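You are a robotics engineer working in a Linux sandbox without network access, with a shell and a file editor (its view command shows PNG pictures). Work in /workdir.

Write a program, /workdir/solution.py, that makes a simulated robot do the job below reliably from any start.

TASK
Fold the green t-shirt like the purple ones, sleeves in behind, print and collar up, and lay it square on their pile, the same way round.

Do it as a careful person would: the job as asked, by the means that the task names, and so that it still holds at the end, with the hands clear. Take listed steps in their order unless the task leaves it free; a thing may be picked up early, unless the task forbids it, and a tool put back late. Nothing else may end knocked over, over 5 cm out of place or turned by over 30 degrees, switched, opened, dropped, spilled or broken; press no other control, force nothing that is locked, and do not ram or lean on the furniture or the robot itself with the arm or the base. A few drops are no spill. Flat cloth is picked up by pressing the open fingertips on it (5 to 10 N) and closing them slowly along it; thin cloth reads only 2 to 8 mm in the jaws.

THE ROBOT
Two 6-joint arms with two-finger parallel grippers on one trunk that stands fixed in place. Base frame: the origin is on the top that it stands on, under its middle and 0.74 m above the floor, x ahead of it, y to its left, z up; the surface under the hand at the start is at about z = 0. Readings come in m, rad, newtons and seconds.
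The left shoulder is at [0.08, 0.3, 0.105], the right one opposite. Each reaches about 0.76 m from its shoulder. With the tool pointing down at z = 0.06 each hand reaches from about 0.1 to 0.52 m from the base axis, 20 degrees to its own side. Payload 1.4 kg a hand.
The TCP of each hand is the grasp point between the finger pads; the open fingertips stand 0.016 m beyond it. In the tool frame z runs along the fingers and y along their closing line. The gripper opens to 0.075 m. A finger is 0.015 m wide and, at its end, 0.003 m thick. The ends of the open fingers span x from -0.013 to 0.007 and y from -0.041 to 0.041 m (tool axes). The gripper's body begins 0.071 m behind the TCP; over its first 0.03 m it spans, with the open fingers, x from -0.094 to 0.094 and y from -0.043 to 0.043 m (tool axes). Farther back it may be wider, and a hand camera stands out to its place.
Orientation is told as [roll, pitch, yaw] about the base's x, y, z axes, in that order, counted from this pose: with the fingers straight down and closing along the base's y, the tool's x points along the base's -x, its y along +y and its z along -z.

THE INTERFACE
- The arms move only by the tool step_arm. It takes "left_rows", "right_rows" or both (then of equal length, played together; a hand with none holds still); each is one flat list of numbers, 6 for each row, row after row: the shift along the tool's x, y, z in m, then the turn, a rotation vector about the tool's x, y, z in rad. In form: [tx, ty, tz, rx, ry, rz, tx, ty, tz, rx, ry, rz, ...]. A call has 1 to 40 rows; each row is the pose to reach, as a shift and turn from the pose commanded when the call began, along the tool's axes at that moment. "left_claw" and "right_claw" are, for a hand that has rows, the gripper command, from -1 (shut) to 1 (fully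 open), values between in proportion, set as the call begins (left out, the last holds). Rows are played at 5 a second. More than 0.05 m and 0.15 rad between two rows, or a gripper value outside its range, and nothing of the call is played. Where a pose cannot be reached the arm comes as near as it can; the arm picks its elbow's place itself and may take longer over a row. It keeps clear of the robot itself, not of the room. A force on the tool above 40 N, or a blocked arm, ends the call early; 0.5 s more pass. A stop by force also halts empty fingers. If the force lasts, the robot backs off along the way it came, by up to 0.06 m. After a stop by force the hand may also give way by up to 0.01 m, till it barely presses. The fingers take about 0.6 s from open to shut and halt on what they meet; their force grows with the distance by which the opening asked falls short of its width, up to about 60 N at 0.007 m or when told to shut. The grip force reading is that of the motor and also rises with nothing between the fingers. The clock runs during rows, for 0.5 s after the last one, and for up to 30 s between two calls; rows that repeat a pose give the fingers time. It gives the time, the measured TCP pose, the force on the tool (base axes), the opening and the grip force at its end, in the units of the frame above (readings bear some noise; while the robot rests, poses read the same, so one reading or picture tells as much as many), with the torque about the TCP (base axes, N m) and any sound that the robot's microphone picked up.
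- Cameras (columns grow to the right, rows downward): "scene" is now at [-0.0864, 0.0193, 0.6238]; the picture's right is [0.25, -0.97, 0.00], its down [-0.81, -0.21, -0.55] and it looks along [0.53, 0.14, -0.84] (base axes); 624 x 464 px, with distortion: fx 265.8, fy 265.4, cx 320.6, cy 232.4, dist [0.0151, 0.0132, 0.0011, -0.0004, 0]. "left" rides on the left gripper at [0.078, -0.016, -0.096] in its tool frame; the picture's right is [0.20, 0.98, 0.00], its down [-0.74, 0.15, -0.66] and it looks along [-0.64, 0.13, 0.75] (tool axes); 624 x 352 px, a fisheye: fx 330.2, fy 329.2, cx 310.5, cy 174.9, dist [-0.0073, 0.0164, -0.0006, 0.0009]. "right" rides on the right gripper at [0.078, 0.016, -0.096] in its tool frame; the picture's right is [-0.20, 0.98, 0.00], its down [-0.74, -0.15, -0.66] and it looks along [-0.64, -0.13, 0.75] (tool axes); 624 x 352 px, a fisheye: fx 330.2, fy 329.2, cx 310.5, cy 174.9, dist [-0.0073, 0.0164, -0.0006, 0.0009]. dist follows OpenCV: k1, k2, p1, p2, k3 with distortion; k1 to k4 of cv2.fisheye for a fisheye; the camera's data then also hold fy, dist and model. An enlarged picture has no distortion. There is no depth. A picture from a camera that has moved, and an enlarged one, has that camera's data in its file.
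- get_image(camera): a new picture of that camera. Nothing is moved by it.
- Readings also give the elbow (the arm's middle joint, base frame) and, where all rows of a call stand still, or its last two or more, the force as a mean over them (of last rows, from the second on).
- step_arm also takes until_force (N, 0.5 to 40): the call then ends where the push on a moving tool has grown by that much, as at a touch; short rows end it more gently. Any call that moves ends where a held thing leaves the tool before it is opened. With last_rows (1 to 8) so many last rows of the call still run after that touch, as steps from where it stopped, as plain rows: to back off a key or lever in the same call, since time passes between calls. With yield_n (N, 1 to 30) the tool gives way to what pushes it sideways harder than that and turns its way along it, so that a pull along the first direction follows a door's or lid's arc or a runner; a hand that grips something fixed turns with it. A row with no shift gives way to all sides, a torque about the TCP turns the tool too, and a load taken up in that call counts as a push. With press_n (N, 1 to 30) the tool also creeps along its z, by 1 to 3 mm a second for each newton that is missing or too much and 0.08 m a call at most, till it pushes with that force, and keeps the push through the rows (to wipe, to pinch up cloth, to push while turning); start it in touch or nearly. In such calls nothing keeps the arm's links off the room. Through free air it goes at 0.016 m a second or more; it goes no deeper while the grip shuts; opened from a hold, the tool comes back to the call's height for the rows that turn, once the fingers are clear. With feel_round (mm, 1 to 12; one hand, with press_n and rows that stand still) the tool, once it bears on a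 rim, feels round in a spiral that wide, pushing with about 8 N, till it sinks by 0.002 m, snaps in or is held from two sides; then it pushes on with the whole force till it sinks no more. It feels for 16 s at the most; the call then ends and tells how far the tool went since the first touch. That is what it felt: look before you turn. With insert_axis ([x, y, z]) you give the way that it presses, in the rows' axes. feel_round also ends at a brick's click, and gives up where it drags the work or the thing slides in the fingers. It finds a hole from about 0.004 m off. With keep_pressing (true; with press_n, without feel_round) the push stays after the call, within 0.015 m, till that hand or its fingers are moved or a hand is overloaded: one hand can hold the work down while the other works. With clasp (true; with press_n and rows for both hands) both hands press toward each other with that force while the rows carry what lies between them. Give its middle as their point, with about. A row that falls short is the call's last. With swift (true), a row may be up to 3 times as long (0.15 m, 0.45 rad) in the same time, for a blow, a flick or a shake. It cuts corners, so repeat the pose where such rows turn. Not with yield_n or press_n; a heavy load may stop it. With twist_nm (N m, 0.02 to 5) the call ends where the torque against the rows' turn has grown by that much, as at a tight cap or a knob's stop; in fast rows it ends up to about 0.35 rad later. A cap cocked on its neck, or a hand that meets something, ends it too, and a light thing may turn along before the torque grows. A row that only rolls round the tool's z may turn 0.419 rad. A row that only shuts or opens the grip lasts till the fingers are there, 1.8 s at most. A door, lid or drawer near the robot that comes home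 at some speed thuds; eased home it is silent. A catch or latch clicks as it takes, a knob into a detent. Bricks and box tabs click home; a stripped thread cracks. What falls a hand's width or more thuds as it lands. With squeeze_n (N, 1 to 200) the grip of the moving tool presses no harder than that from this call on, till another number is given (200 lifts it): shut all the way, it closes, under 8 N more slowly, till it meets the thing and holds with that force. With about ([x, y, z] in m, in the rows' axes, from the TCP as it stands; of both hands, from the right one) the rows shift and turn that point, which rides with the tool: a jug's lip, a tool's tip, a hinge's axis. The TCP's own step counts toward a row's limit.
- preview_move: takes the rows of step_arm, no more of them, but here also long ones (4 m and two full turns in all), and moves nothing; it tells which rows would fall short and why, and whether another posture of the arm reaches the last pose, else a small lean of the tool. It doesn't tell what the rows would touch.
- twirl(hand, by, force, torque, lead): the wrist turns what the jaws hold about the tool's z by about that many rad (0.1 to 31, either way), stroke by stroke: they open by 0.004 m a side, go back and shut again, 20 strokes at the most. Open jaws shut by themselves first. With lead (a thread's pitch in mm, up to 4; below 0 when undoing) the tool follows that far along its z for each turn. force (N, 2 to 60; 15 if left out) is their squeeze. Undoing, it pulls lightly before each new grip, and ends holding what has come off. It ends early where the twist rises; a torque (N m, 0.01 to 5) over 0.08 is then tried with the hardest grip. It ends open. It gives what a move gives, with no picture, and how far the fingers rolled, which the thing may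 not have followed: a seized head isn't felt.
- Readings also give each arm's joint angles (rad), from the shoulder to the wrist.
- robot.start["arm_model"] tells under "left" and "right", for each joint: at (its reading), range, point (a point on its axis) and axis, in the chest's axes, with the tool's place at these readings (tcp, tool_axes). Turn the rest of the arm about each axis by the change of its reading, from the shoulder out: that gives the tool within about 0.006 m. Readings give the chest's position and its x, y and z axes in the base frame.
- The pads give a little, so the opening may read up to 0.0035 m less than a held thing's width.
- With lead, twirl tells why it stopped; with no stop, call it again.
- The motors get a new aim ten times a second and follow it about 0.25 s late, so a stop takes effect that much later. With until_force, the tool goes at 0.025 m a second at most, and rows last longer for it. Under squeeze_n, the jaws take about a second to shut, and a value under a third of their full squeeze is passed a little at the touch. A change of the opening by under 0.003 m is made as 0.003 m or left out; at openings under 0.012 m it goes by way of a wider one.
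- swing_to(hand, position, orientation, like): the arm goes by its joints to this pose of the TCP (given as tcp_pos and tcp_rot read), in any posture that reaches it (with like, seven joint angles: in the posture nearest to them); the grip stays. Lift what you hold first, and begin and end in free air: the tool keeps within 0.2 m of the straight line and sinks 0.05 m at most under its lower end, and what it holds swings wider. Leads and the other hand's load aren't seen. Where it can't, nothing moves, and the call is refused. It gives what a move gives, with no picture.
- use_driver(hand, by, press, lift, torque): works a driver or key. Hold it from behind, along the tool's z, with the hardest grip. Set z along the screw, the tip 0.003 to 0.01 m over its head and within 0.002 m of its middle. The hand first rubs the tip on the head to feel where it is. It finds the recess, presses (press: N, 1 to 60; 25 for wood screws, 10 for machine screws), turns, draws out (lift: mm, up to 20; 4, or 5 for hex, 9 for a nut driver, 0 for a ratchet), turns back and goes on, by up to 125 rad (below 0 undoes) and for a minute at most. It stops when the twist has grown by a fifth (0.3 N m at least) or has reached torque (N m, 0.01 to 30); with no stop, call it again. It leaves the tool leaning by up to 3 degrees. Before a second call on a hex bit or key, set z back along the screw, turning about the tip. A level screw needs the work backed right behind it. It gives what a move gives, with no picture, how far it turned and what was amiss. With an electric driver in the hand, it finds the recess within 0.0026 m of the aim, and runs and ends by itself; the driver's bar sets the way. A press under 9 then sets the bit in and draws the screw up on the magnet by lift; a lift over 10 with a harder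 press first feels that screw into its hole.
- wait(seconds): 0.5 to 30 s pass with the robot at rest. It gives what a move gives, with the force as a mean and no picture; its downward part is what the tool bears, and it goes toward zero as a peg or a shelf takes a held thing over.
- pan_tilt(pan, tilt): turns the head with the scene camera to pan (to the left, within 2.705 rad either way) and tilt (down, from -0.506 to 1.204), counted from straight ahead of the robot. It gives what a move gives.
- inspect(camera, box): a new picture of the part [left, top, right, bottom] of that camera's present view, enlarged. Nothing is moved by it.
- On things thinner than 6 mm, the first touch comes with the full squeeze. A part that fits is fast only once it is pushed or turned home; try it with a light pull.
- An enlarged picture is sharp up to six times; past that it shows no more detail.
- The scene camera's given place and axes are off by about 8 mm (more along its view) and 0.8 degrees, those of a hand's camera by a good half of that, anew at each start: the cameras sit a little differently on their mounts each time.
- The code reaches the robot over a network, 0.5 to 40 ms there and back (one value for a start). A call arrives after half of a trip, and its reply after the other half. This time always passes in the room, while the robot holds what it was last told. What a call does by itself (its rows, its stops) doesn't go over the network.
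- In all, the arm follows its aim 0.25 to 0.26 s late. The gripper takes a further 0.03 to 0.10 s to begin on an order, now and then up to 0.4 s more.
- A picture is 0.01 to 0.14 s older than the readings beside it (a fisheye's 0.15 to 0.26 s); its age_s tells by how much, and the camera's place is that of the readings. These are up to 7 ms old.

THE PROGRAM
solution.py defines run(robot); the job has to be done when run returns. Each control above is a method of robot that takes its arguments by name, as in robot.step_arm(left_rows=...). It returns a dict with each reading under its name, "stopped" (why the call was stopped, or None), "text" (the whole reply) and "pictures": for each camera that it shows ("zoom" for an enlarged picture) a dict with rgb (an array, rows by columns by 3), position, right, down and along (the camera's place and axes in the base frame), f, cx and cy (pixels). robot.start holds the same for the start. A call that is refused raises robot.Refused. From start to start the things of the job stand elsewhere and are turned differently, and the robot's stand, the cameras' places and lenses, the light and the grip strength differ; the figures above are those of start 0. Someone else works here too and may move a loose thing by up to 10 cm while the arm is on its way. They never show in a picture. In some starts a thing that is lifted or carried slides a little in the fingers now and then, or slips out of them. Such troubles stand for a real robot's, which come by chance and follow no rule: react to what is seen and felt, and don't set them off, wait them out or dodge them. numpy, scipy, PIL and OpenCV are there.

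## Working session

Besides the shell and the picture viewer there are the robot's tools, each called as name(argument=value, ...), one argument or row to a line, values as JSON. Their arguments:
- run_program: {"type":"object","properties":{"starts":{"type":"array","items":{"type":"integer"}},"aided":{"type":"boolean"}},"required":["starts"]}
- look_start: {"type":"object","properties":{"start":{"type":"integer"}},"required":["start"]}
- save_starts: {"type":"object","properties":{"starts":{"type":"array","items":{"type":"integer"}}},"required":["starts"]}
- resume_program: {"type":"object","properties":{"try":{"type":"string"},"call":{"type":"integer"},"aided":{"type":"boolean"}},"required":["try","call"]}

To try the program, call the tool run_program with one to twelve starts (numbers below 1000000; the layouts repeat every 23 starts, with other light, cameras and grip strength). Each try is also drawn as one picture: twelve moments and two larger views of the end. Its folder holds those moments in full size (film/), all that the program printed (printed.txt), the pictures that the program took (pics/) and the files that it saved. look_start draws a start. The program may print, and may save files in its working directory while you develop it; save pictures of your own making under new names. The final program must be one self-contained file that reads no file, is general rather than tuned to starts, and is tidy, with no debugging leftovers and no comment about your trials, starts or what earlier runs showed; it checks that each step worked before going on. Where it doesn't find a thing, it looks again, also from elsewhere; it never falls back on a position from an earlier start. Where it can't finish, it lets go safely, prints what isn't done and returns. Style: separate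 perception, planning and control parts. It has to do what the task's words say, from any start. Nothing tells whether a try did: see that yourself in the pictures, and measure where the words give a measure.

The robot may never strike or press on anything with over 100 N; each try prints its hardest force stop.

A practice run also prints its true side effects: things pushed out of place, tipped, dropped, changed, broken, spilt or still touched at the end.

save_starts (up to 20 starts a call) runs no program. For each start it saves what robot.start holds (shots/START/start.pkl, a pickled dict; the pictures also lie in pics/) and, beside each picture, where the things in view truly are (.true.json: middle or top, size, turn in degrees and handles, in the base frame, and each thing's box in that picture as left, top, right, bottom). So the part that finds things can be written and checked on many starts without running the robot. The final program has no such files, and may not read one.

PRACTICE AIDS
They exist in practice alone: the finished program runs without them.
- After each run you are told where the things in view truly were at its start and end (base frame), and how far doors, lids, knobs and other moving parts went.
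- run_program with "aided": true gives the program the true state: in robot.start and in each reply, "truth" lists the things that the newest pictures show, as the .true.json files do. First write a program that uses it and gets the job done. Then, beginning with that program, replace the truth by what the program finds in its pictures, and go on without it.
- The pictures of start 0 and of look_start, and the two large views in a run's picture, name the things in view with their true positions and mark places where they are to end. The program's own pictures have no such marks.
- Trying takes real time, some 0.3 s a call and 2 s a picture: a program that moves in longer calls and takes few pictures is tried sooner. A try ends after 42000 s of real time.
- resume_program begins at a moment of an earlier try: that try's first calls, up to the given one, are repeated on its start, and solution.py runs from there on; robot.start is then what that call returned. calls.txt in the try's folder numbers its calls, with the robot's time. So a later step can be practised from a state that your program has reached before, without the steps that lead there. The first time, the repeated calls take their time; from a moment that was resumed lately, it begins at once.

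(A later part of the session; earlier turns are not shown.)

run_program(
  starts=[4024,4025,4026,4027,4028,4029,4030,4031,4032,4033,4035,4037],
)

```text
start 4024: the program ran to its end; ended at 309 s after 235 calls; force stops 0; side effects: none; picture: runs/094_start4024/film.png
truly, at the start (base frame, m): green t-shirt middle [0.322, 0.038, 0.002], its own corners (two of the hem, then the upper outer ends) [[0.576, 0.229, 0.002], [0.588, -0.136, 0.003], [0.204, -0.241, 0.003], [0.186, 0.308, 0.003]], the middle of its top edge [0.099, 0.03, 0.002], 100% lying open; folded purple t-shirt middle [0.407, 0.423, 0.031], turned 93.0 degrees; folded purple t-shirt middle [0.402, 0.417, 0.01], turned 91.0 degrees
truly, at the end (base frame, m): green t-shirt middle [0.405, 0.427, 0.052], its own corners (two of the hem, then the upper outer ends) [[0.31, 0.394, 0.052], [0.319, 0.439, 0.05], [0.383, 0.401, 0.047], [0.445, 0.388, 0.048]], the middle of its top edge [0.281, 0.415, 0.045], 30% lying open; folded purple t-shirt middle [0.406, 0.424, 0.031], turned 93.0 degrees; folded purple t-shirt middle [0.401, 0.417, 0.01], turned 90.0 degrees
The green shirt lies folded on the pile.

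start 4025: the program ran to its end; ended at 303 s after 233 calls; force stops 0; side effects: none; picture: runs/094_start4025/film.png
truly, at the start (base frame, m): green t-shirt middle [0.311, 0.027, 0.002], its own corners (two of the hem, then the upper outer ends) [[0.586, 0.185, 0.002], [0.554, -0.178, 0.003], [0.16, -0.235, 0.003], [0.209, 0.311, 0.003]], the middle of its top edge [0.088, 0.047, 0.002], 100% lying open; folded purple t-shirt middle [0.46, 0.408, 0.031], turned 89.0 degrees; folded purple t-shirt middle [0.454, 0.401, 0.01], turned 87.0 degrees
truly, at the end (base frame, m): green t-shirt middle [0.471, 0.407, 0.054], its own corners (two of the hem, then the upper outer ends) [[0.371, 0.392, 0.053], [0.376, 0.435, 0.05], [0.47, 0.376, 0.058], [0.509, 0.379, 0.048]], the middle of its top edge [0.357, 0.41, 0.054], 26% lying open; folded purple t-shirt middle [0.457, 0.406, 0.031], turned 89.0 degrees; folded purple t-shirt middle [0.452, 0.4, 0.01], turned 86.0 degrees
The green shirt lies folded on the pile.

start 4026: the program ran to its end; ended at 299 s after 241 calls; force stops 0; side effects: none; picture: runs/094_start4026/film.png
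truly, at the start (base frame, m): green t-shirt middle [0.33, 0.027, 0.002], its own corners (two of the hem, then the upper outer ends) [[0.588, 0.212, 0.002], [0.591, -0.153, 0.003], [0.205, -0.248, 0.003], [0.201, 0.301, 0.003]], the middle of its top edge [0.106, 0.025, 0.002], 100% lying open; folded purple t-shirt middle [0.408, 0.405, 0.031], turned 99.0 degrees; folded purple t-shirt middle [0.403, 0.398, 0.01], turned 96.0 degrees
truly, at the end (base frame, m): green t-shirt middle [0.427, 0.398, 0.053], its own corners (two of the hem, then the upper outer ends) [[0.335, 0.357, 0.054], [0.335, 0.43, 0.051], [0.403, 0.379, 0.048], [0.47, 0.374, 0.047]], the middle of its top edge [0.308, 0.382, 0.046], 28% lying open; folded purple t-shirt middle [0.407, 0.405, 0.031], turned 99.0 degrees; folded purple t-shirt middle [0.403, 0.398, 0.01], turned 96.0 degrees
The green shirt lies folded on the pile.

start 4027: the program ran to its end; ended at 298 s after 240 calls; force stops 0; side effects: none; picture: runs/094_start4027/film.png
truly, at the start (base frame, m): green t-shirt middle [0.317, -0.022, 0.002], its own corners (two of the hem, then the upper outer ends) [[0.589, 0.14, 0.002], [0.562, -0.223, 0.003], [0.169, -0.286, 0.003], [0.211, 0.261, 0.003]], the middle of its top edge [0.093, -0.005, 0.002], 100% lying open; folded purple t-shirt middle [0.393, 0.363, 0.031], turned 89.0 degrees; folded purple t-shirt middle [0.387, 0.357, 0.01], turned 86.0 degrees
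truly, at the end (base frame, m): green t-shirt middle [0.405, 0.361, 0.053], its own corners (two of the hem, then the upper outer ends) [[0.305, 0.336, 0.051], [0.312, 0.412, 0.05], [0.379, 0.332, 0.047], [0.446, 0.306, 0.051]], the middle of its top edge [0.283, 0.369, 0.044], 28% lying open; folded purple t-shirt middle [0.393, 0.363, 0.031], turned 89.0 degrees; folded purple t-shirt middle [0.387, 0.357, 0.01], turned 86.0 degrees
The green shirt lies folded on the pile.

start 4028: the program ran to its end; ended at 307 s after 239 calls; force stops 0; side effects: none; picture: runs/094_start4028/film.png
truly, at the start (base frame, m): green t-shirt middle [0.299, 0.016, 0.002], its own corners (two of the hem, then the upper outer ends) [[0.581, 0.161, 0.002], [0.531, -0.2, 0.003], [0.136, -0.238, 0.003], [0.211, 0.306, 0.003]], the middle of its top edge [0.077, 0.047, 0.002], 100% lying open; folded purple t-shirt middle [0.432, 0.361, 0.031], turned 83.0 degrees; folded purple t-shirt middle [0.425, 0.356, 0.01], turned 80.0 degrees
truly, at the end (base frame, m): green t-shirt middle [0.443, 0.365, 0.053], its own corners (two of the hem, then the upper outer ends) [[0.337, 0.355, 0.051], [0.382, 0.409, 0.049], [0.418, 0.334, 0.061], [0.479, 0.321, 0.046]], the middle of its top edge [0.323, 0.377, 0.045], 27% lying open; folded purple t-shirt middle [0.431, 0.361, 0.031], turned 83.0 degrees; folded purple t-shirt middle [0.425, 0.355, 0.01], turned 80.0 degrees
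The green shirt lies folded on the pile.

start 4029: the program ran to its end; ended at 296 s after 243 calls; force stops 0; side effects: none; picture: runs/094_start4029/film.png
truly, at the start (base frame, m): green t-shirt middle [0.305, -0.035, 0.002], its own corners (two of the hem, then the upper outer ends) [[0.567, 0.145, 0.002], [0.563, -0.219, 0.003], [0.176, -0.308, 0.003], [0.181, 0.241, 0.003]], the middle of its top edge [0.081, -0.033, 0.002], 100% lying open; folded purple t-shirt middle [0.379, 0.356, 0.031], turned 83.0 degrees; folded purple t-shirt middle [0.372, 0.35, 0.01], turned 80.0 degrees
truly, at the end (base frame, m): green t-shirt middle [0.383, 0.355, 0.053], its own corners (two of the hem, then the upper outer ends) [[0.28, 0.338, 0.051], [0.308, 0.392, 0.05], [0.363, 0.316, 0.059], [0.394, 0.341, 0.046]], the middle of its top edge [0.27, 0.374, 0.049], 27% lying open; folded purple t-shirt middle [0.378, 0.355, 0.031], turned 83.0 degrees; folded purple t-shirt middle [0.371, 0.35, 0.01], turned 80.0 degrees
The green shirt lies folded on the pile.

start 4030: the program ran to its end; ended at 295 s after 234 calls; force stops 0; side effects: none; picture: runs/094_start4030/film.png
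truly, at the start (base frame, m): green t-shirt middle [0.325, 0.017, 0.002], its own corners (two of the hem, then the upper outer ends) [[0.585, 0.199, 0.002], [0.584, -0.166, 0.003], [0.197, -0.257, 0.003], [0.198, 0.292, 0.003]], the middle of its top edge [0.101, 0.018, 0.002], 100% lying open; folded purple t-shirt middle [0.461, 0.394, 0.031], turned 88.0 degrees; folded purple t-shirt middle [0.455, 0.388, 0.01], turned 86.0 degrees
truly, at the end (base frame, m): green t-shirt middle [0.476, 0.388, 0.053], its own corners (two of the hem, then the upper outer ends) [[0.362, 0.353, 0.057], [0.393, 0.416, 0.055], [0.448, 0.359, 0.05], [0.512, 0.365, 0.058]], the middle of its top edge [0.362, 0.39, 0.057], 27% lying open; folded purple t-shirt middle [0.459, 0.393, 0.031], turned 88.0 degrees; folded purple t-shirt middle [0.454, 0.387, 0.01], turned 86.0 degrees
The green shirt lies folded on the pile.

start 4031: the program ran to its end; ended at 307 s after 233 calls; force stops 0; side effects: none; picture: runs/094_start4031/film.png
truly, at the start (base frame, m): green t-shirt middle [0.306, 0.006, 0.002], its own corners (two of the hem, then the upper outer ends) [[0.588, 0.153, 0.002], [0.539, -0.209, 0.003], [0.143, -0.249, 0.003], [0.216, 0.296, 0.003]], the middle of its top edge [0.084, 0.036, 0.002], 100% lying open; folded purple t-shirt middle [0.489, 0.35, 0.031], turned 86.0 degrees; folded purple t-shirt middle [0.483, 0.344, 0.01], turned 84.0 degrees
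truly, at the end (base frame, m): green t-shirt middle [0.495, 0.352, 0.052], its own corners (two of the hem, then the upper outer ends) [[0.396, 0.334, 0.051], [0.428, 0.383, 0.05], [0.477, 0.311, 0.052], [0.514, 0.356, 0.047]], the middle of its top edge [0.374, 0.34, 0.046], 28% lying open; folded purple t-shirt middle [0.488, 0.349, 0.031], turned 86.0 degrees; folded purple t-shirt middle [0.482, 0.343, 0.01], turned 84.0 degrees
The green shirt lies folded on the pile.

start 4032: the program ran to its end; ended at 305 s after 240 calls; force stops 0; side effects: none; picture: runs/094_start4032/film.png
truly, at the start (base frame, m): green t-shirt middle [0.304, 0.017, 0.002], its own corners (two of the hem, then the upper outer ends) [[0.573, 0.187, 0.002], [0.555, -0.177, 0.003], [0.164, -0.251, 0.003], [0.191, 0.298, 0.003]], the middle of its top edge [0.081, 0.028, 0.002], 100% lying open; folded purple t-shirt middle [0.362, 0.417, 0.031], turned 87.0 degrees; folded purple t-shirt middle [0.356, 0.411, 0.01], turned 84.0 degrees
truly, at the end (base frame, m): green t-shirt middle [0.372, 0.412, 0.053], its own corners (two of the hem, then the upper outer ends) [[0.279, 0.393, 0.051], [0.29, 0.451, 0.052], [0.363, 0.373, 0.057], [0.407, 0.367, 0.046]], the middle of its top edge [0.25, 0.431, 0.043], 27% lying open; folded purple t-shirt middle [0.362, 0.416, 0.031], turned 87.0 degrees; folded purple t-shirt middle [0.356, 0.41, 0.01], turned 84.0 degrees
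The green shirt lies folded on the pile.

start 4033: the program ran to its end; ended at 295 s after 235 calls; force stops 0; side effects: none; picture: runs/094_start4033/film.png
truly, at the start (base frame, m): green t-shirt middle [0.315, 0.022, 0.002], its own corners (two of the hem, then the upper outer ends) [[0.59, 0.179, 0.002], [0.556, -0.184, 0.003], [0.162, -0.239, 0.003], [0.214, 0.307, 0.003]], the middle of its top edge [0.092, 0.043, 0.002], 100% lying open; folded purple t-shirt middle [0.396, 0.414, 0.031], turned 90.0 degrees; folded purple t-shirt middle [0.391, 0.408, 0.01], turned 87.0 degrees
truly, at the end (base frame, m): green t-shirt middle [0.406, 0.411, 0.052], its own corners (two of the hem, then the upper outer ends) [[0.314, 0.387, 0.053], [0.304, 0.451, 0.05], [0.384, 0.39, 0.047], [0.45, 0.361, 0.047]], the middle of its top edge [0.286, 0.417, 0.048], 29% lying open; folded purple t-shirt middle [0.395, 0.413, 0.031], turned 90.0 degrees; folded purple t-shirt middle [0.389, 0.407, 0.01], turned 87.0 degrees
The green shirt lies folded on the pile.

start 4035: the program ran to its end; ended at 479 s after 310 calls; force stops 0; side effects: none; picture: runs/094_start4035/film.png
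truly, at the start (base frame, m): green t-shirt middle [0.361, -0.329, 0.002], its own corners (two of the hem, then the upper outer ends) [[0.568, -0.088, 0.002], [0.658, -0.442, 0.003], [0.306, -0.626, 0.003], [0.171, -0.094, 0.003]], the middle of its top edge [0.144, -0.384, 0.002], 100% lying open; folded purple t-shirt middle [0.367, 0.058, 0.031], turned 113.0 degrees; folded purple t-shirt middle [0.364, 0.05, 0.01], turned 110.0 degrees
truly, at the end (base frame, m): green t-shirt middle [0.376, 0.054, 0.053], its own corners (two of the hem, then the upper outer ends) [[0.301, 0.001, 0.053], [0.288, 0.049, 0.054], [0.367, 0.016, 0.051], [0.343, 0.055, 0.046]], the middle of its top edge [0.269, 0.021, 0.054], 27% lying open
The green shirt lies folded on the pile.

start 4037: the program ran to its end; ended at 307 s after 237 calls; force stops 0; side effects: none; picture: runs/094_start4037/film.png
truly, at the start (base frame, m): green t-shirt middle [0.311, -0.006, 0.002], its own corners (two of the hem, then the upper outer ends) [[0.564, 0.186, 0.002], [0.577, -0.179, 0.003], [0.193, -0.284, 0.003], [0.174, 0.265, 0.003]], the middle of its top edge [0.087, -0.013, 0.002], 100% lying open; folded purple t-shirt middle [0.402, 0.392, 0.031], turned 112.0 degrees; folded purple t-shirt middle [0.399, 0.384, 0.01], turned 109.0 degrees
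truly, at the end (base frame, m): green t-shirt middle [0.413, 0.389, 0.052], its own corners (two of the hem, then the upper outer ends) [[0.336, 0.328, 0.05], [0.317, 0.388, 0.054], [0.374, 0.349, 0.047], [0.463, 0.371, 0.051]], the middle of its top edge [0.3, 0.348, 0.043], 29% lying open; folded purple t-shirt middle [0.401, 0.391, 0.031], turned 112.0 degrees; folded purple t-shirt middle [0.398, 0.383, 0.01], turned 109.0 degrees
The green shirt lies folded on the pile.
```

```bash
cd /workdir/dev; python3 fin.py 4 310 094; python3 x12.py 094; python3 x8.py 094; cmp ../solution.py old/final093.py && echo same
```

```text
4024 [110 -22 13] [143 8 -44] [148 7 -39] [127 8 -39] => [-13 4] 5deg [-2 10] off 25 out [12 10] over 23 crease 0.0
4025 [117 -10 -6] [117 0 -19] [115 -2 -18] => [6 1] 4deg [4 1] off 15 out [7 6] over 17 crease 0.0
4026 [125 -6 -11] [123 -6 -8] => [8 -8] 1deg [-5 4] off 13 out [8 7] over 15 crease 0.0
4027 [124 8 -13] [122 2 -5] [122 1 -6] => [4 1] 0deg [2 7] off 5 out [9 6] over 8 crease 0.0
4028 [123 19 -22] [119 10 -7] [120 5 -1] [120 5 -1] => [2 6] -1deg [-1 5] off 11 out [11 9] over 15 crease 0.0
4029 [112 8 -5] [112 2 0] [111 2 0] => [0 0] -1deg [-8 3] off 6 out [12 9] over 9 crease 0.0
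4030 [123 -1 -4] [121 -2 -1] => [12 -3] 1deg [-5 11] off 16 out [6 6] over 15 crease 0.0
4031 [111 10 -25] [110 4 -19] [111 3 -16] => [-2 -1] 5deg [-2 6] off 13 out [12 12] over 15 crease 0.0
4032 [117 9 -6] [116 7 1] [117 2 6] [117 1 6] => [2 -2] -1deg [1 1] off 5 out [14 14] over 14 crease 0.0
4033 [117 1 -4] [116 -1 -2] => [4 0] 0deg [0 21] off 11 out [10 7] over 17 crease 0.0
4035 - - [118 -5 10] => [9 -5] -4deg [-9 10] off 21 out [14 8] over 13 crease 0.0
4037 [123 -3 -16] [142 12 -43] [125 -16 -18] [123 -3 -16] => [5 -4] 2deg [11 14] off 15 out [11 10] over 20 crease 0.0
094 4024 [224, 204] 5 [76, 87] 46 [61, 51, 44, 45, 51, 61, 60]
094 4025 [231, 189] 21 [81, 85] 61 [62, 61, 61, 63, 66, 73, 61]
094 4026 [220, 194] 6 [92, 90] 52 [59, 53, 50, 52, 53, 56, 52]
094 4027 [239, 211] 19 [104, 94] 58 [66, 62, 58, 58, 60, 64, 57]
094 4028 [226, 199] 7 [88, 87] 48 [59, 53, 48, 46, 46, 50, 57]
094 4029 [231, 203] 15 [86, 100] 54 [64, 55, 53, 56, 60, 60, 59]
094 4030 [236, 211] 17 [87, 99] 66 [64, 69, 68, 70, 71, 75, 64]
094 4031 [238, 211] 12 [90, 86] 56 [61, 66, 62, 58, 55, 56, 58]
094 4032 [220, 198] 7 [94, 92] 51 [64, 61, 52, 51, 52, 52, 57]
094 4033 [229, 214] 8 [93, 96] 56 [59, 58, 57, 59, 59, 62, 53]
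094 4035 [220, 199] -1 [83, 91] 55 [58, 54, 54, 55, 59, 65, 68]
094 4037 [234, 211] 8 [90, 99] 58 [65, 62, 60, 57, 59, 64, 58]
same
```

View /workdir/pics/m.png

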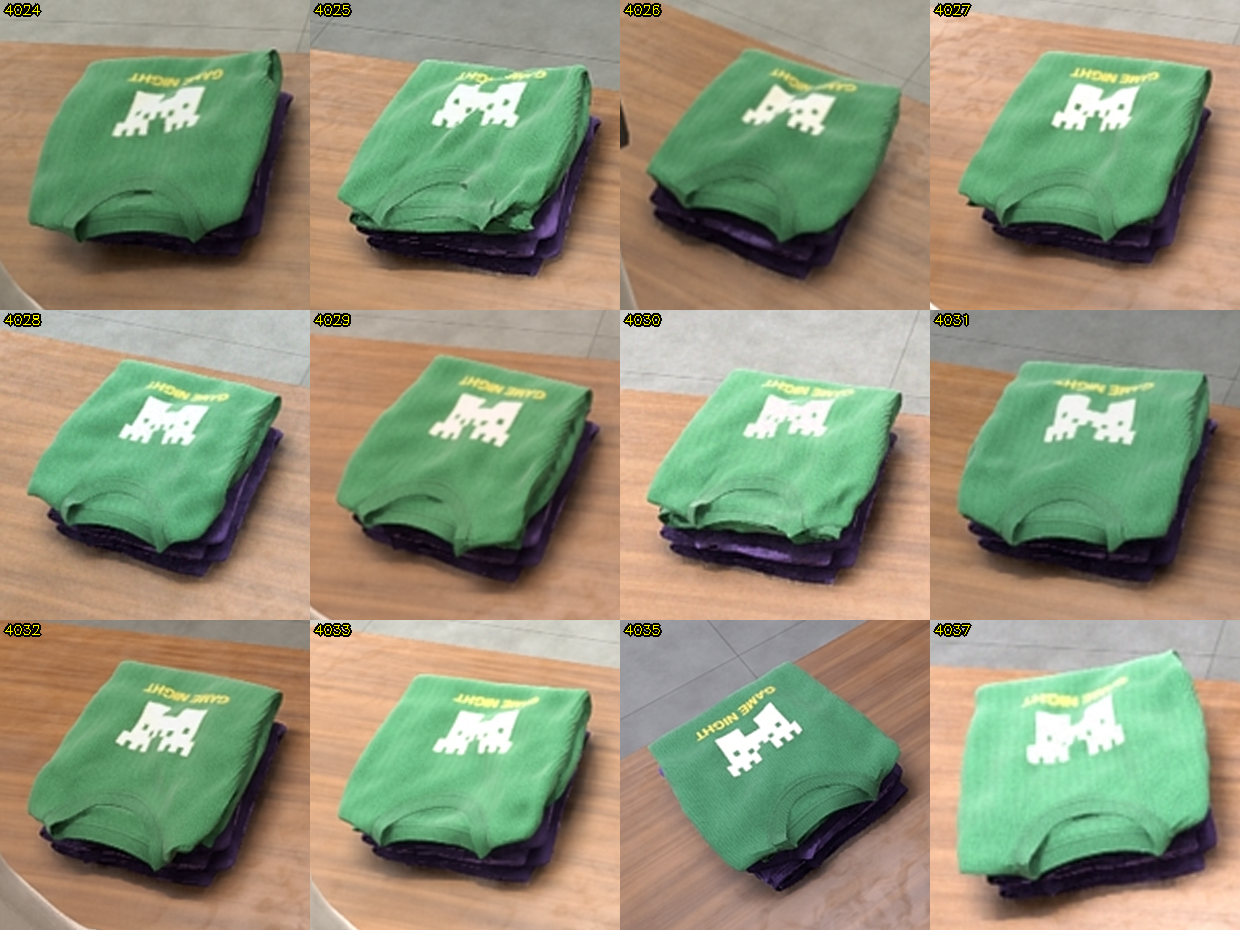

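View /workdir/runs/094_start4035/film.png

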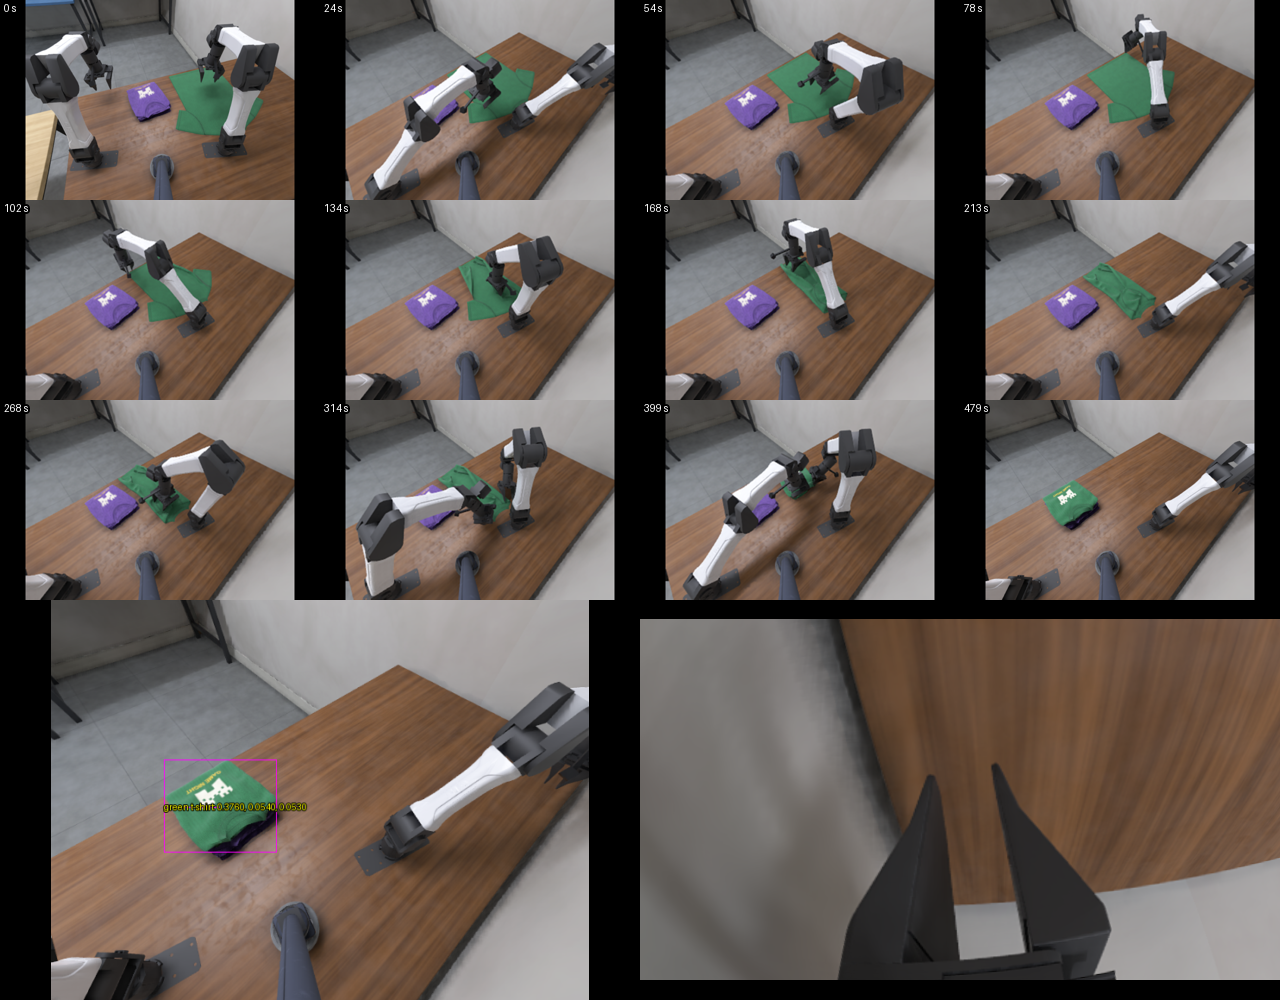

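```bash
cd /workdir/dev; python3 x16.py 094_start4024 094_start4025 094_start4037; for d in ../runs/093_* ../runs/094_*; do echo "${d##*start} $(cat $d/printed.txt | tr '\n' ' ')"; done; head -5 ../runs/094_start4024/calls.txt | cut -c1-200; grep -ilE 'left the|slip|thud' ../runs/09[34]_*/calls.txt | head -30
```

```text
4011 The green shirt lies folded on the pile. 
4013 The green shirt lies folded on the pile. 
4015 The green shirt lies folded on the pile. 
4016 The green shirt lies folded on the pile. 
4018 The green shirt lies folded on the pile. 
4019 The green shirt lies folded on the pile. 
4020 The green shirt lies folded on the pile. 
4021 The green shirt lies folded on the pile. 
4022 The green shirt lies folded on the pile. 
4023 The green shirt lies folded on the pile. 
4024 The green shirt lies folded on the pile. 
4025 The green shirt lies folded on the pile. 
4026 The green shirt lies folded on the pile. 
4027 The green shirt lies folded on the pile. 
4028 The green shirt lies folded on the pile. 
4029 The green shirt lies folded on the pile. 
4030 The green shirt lies folded on the pile. 
4031 The green shirt lies folded on the pile. 
4032 The green shirt lies folded on the pile. 
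4033 The green shirt lies folded on the pile. 
4035 The green shirt lies folded on the pile. 
4037 The green shirt lies folded on the pile. 
1 1.2 s swing_to
2 2.3 s swing_to
3 3.4 s pan_tilt
4 3.4 s get_image
5 3.5 s inspect
```

View /workdir/pics/m.png

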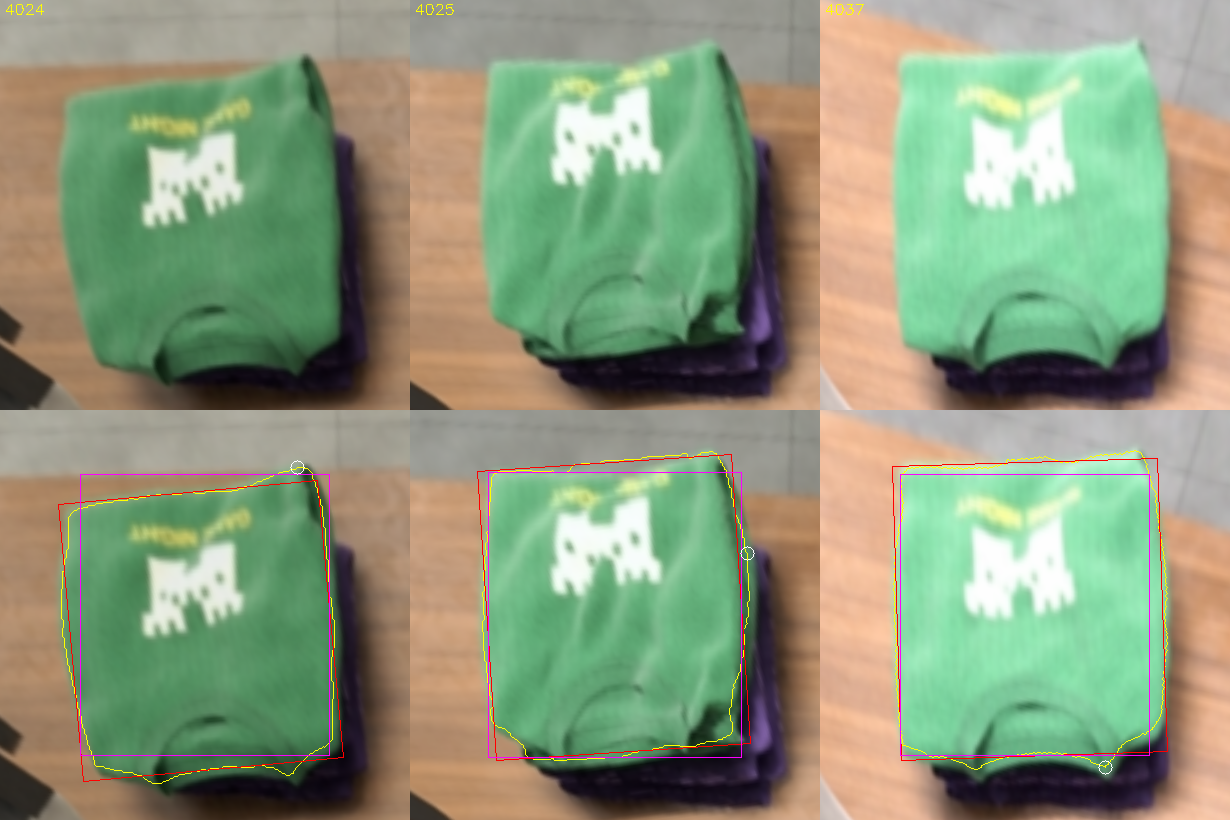

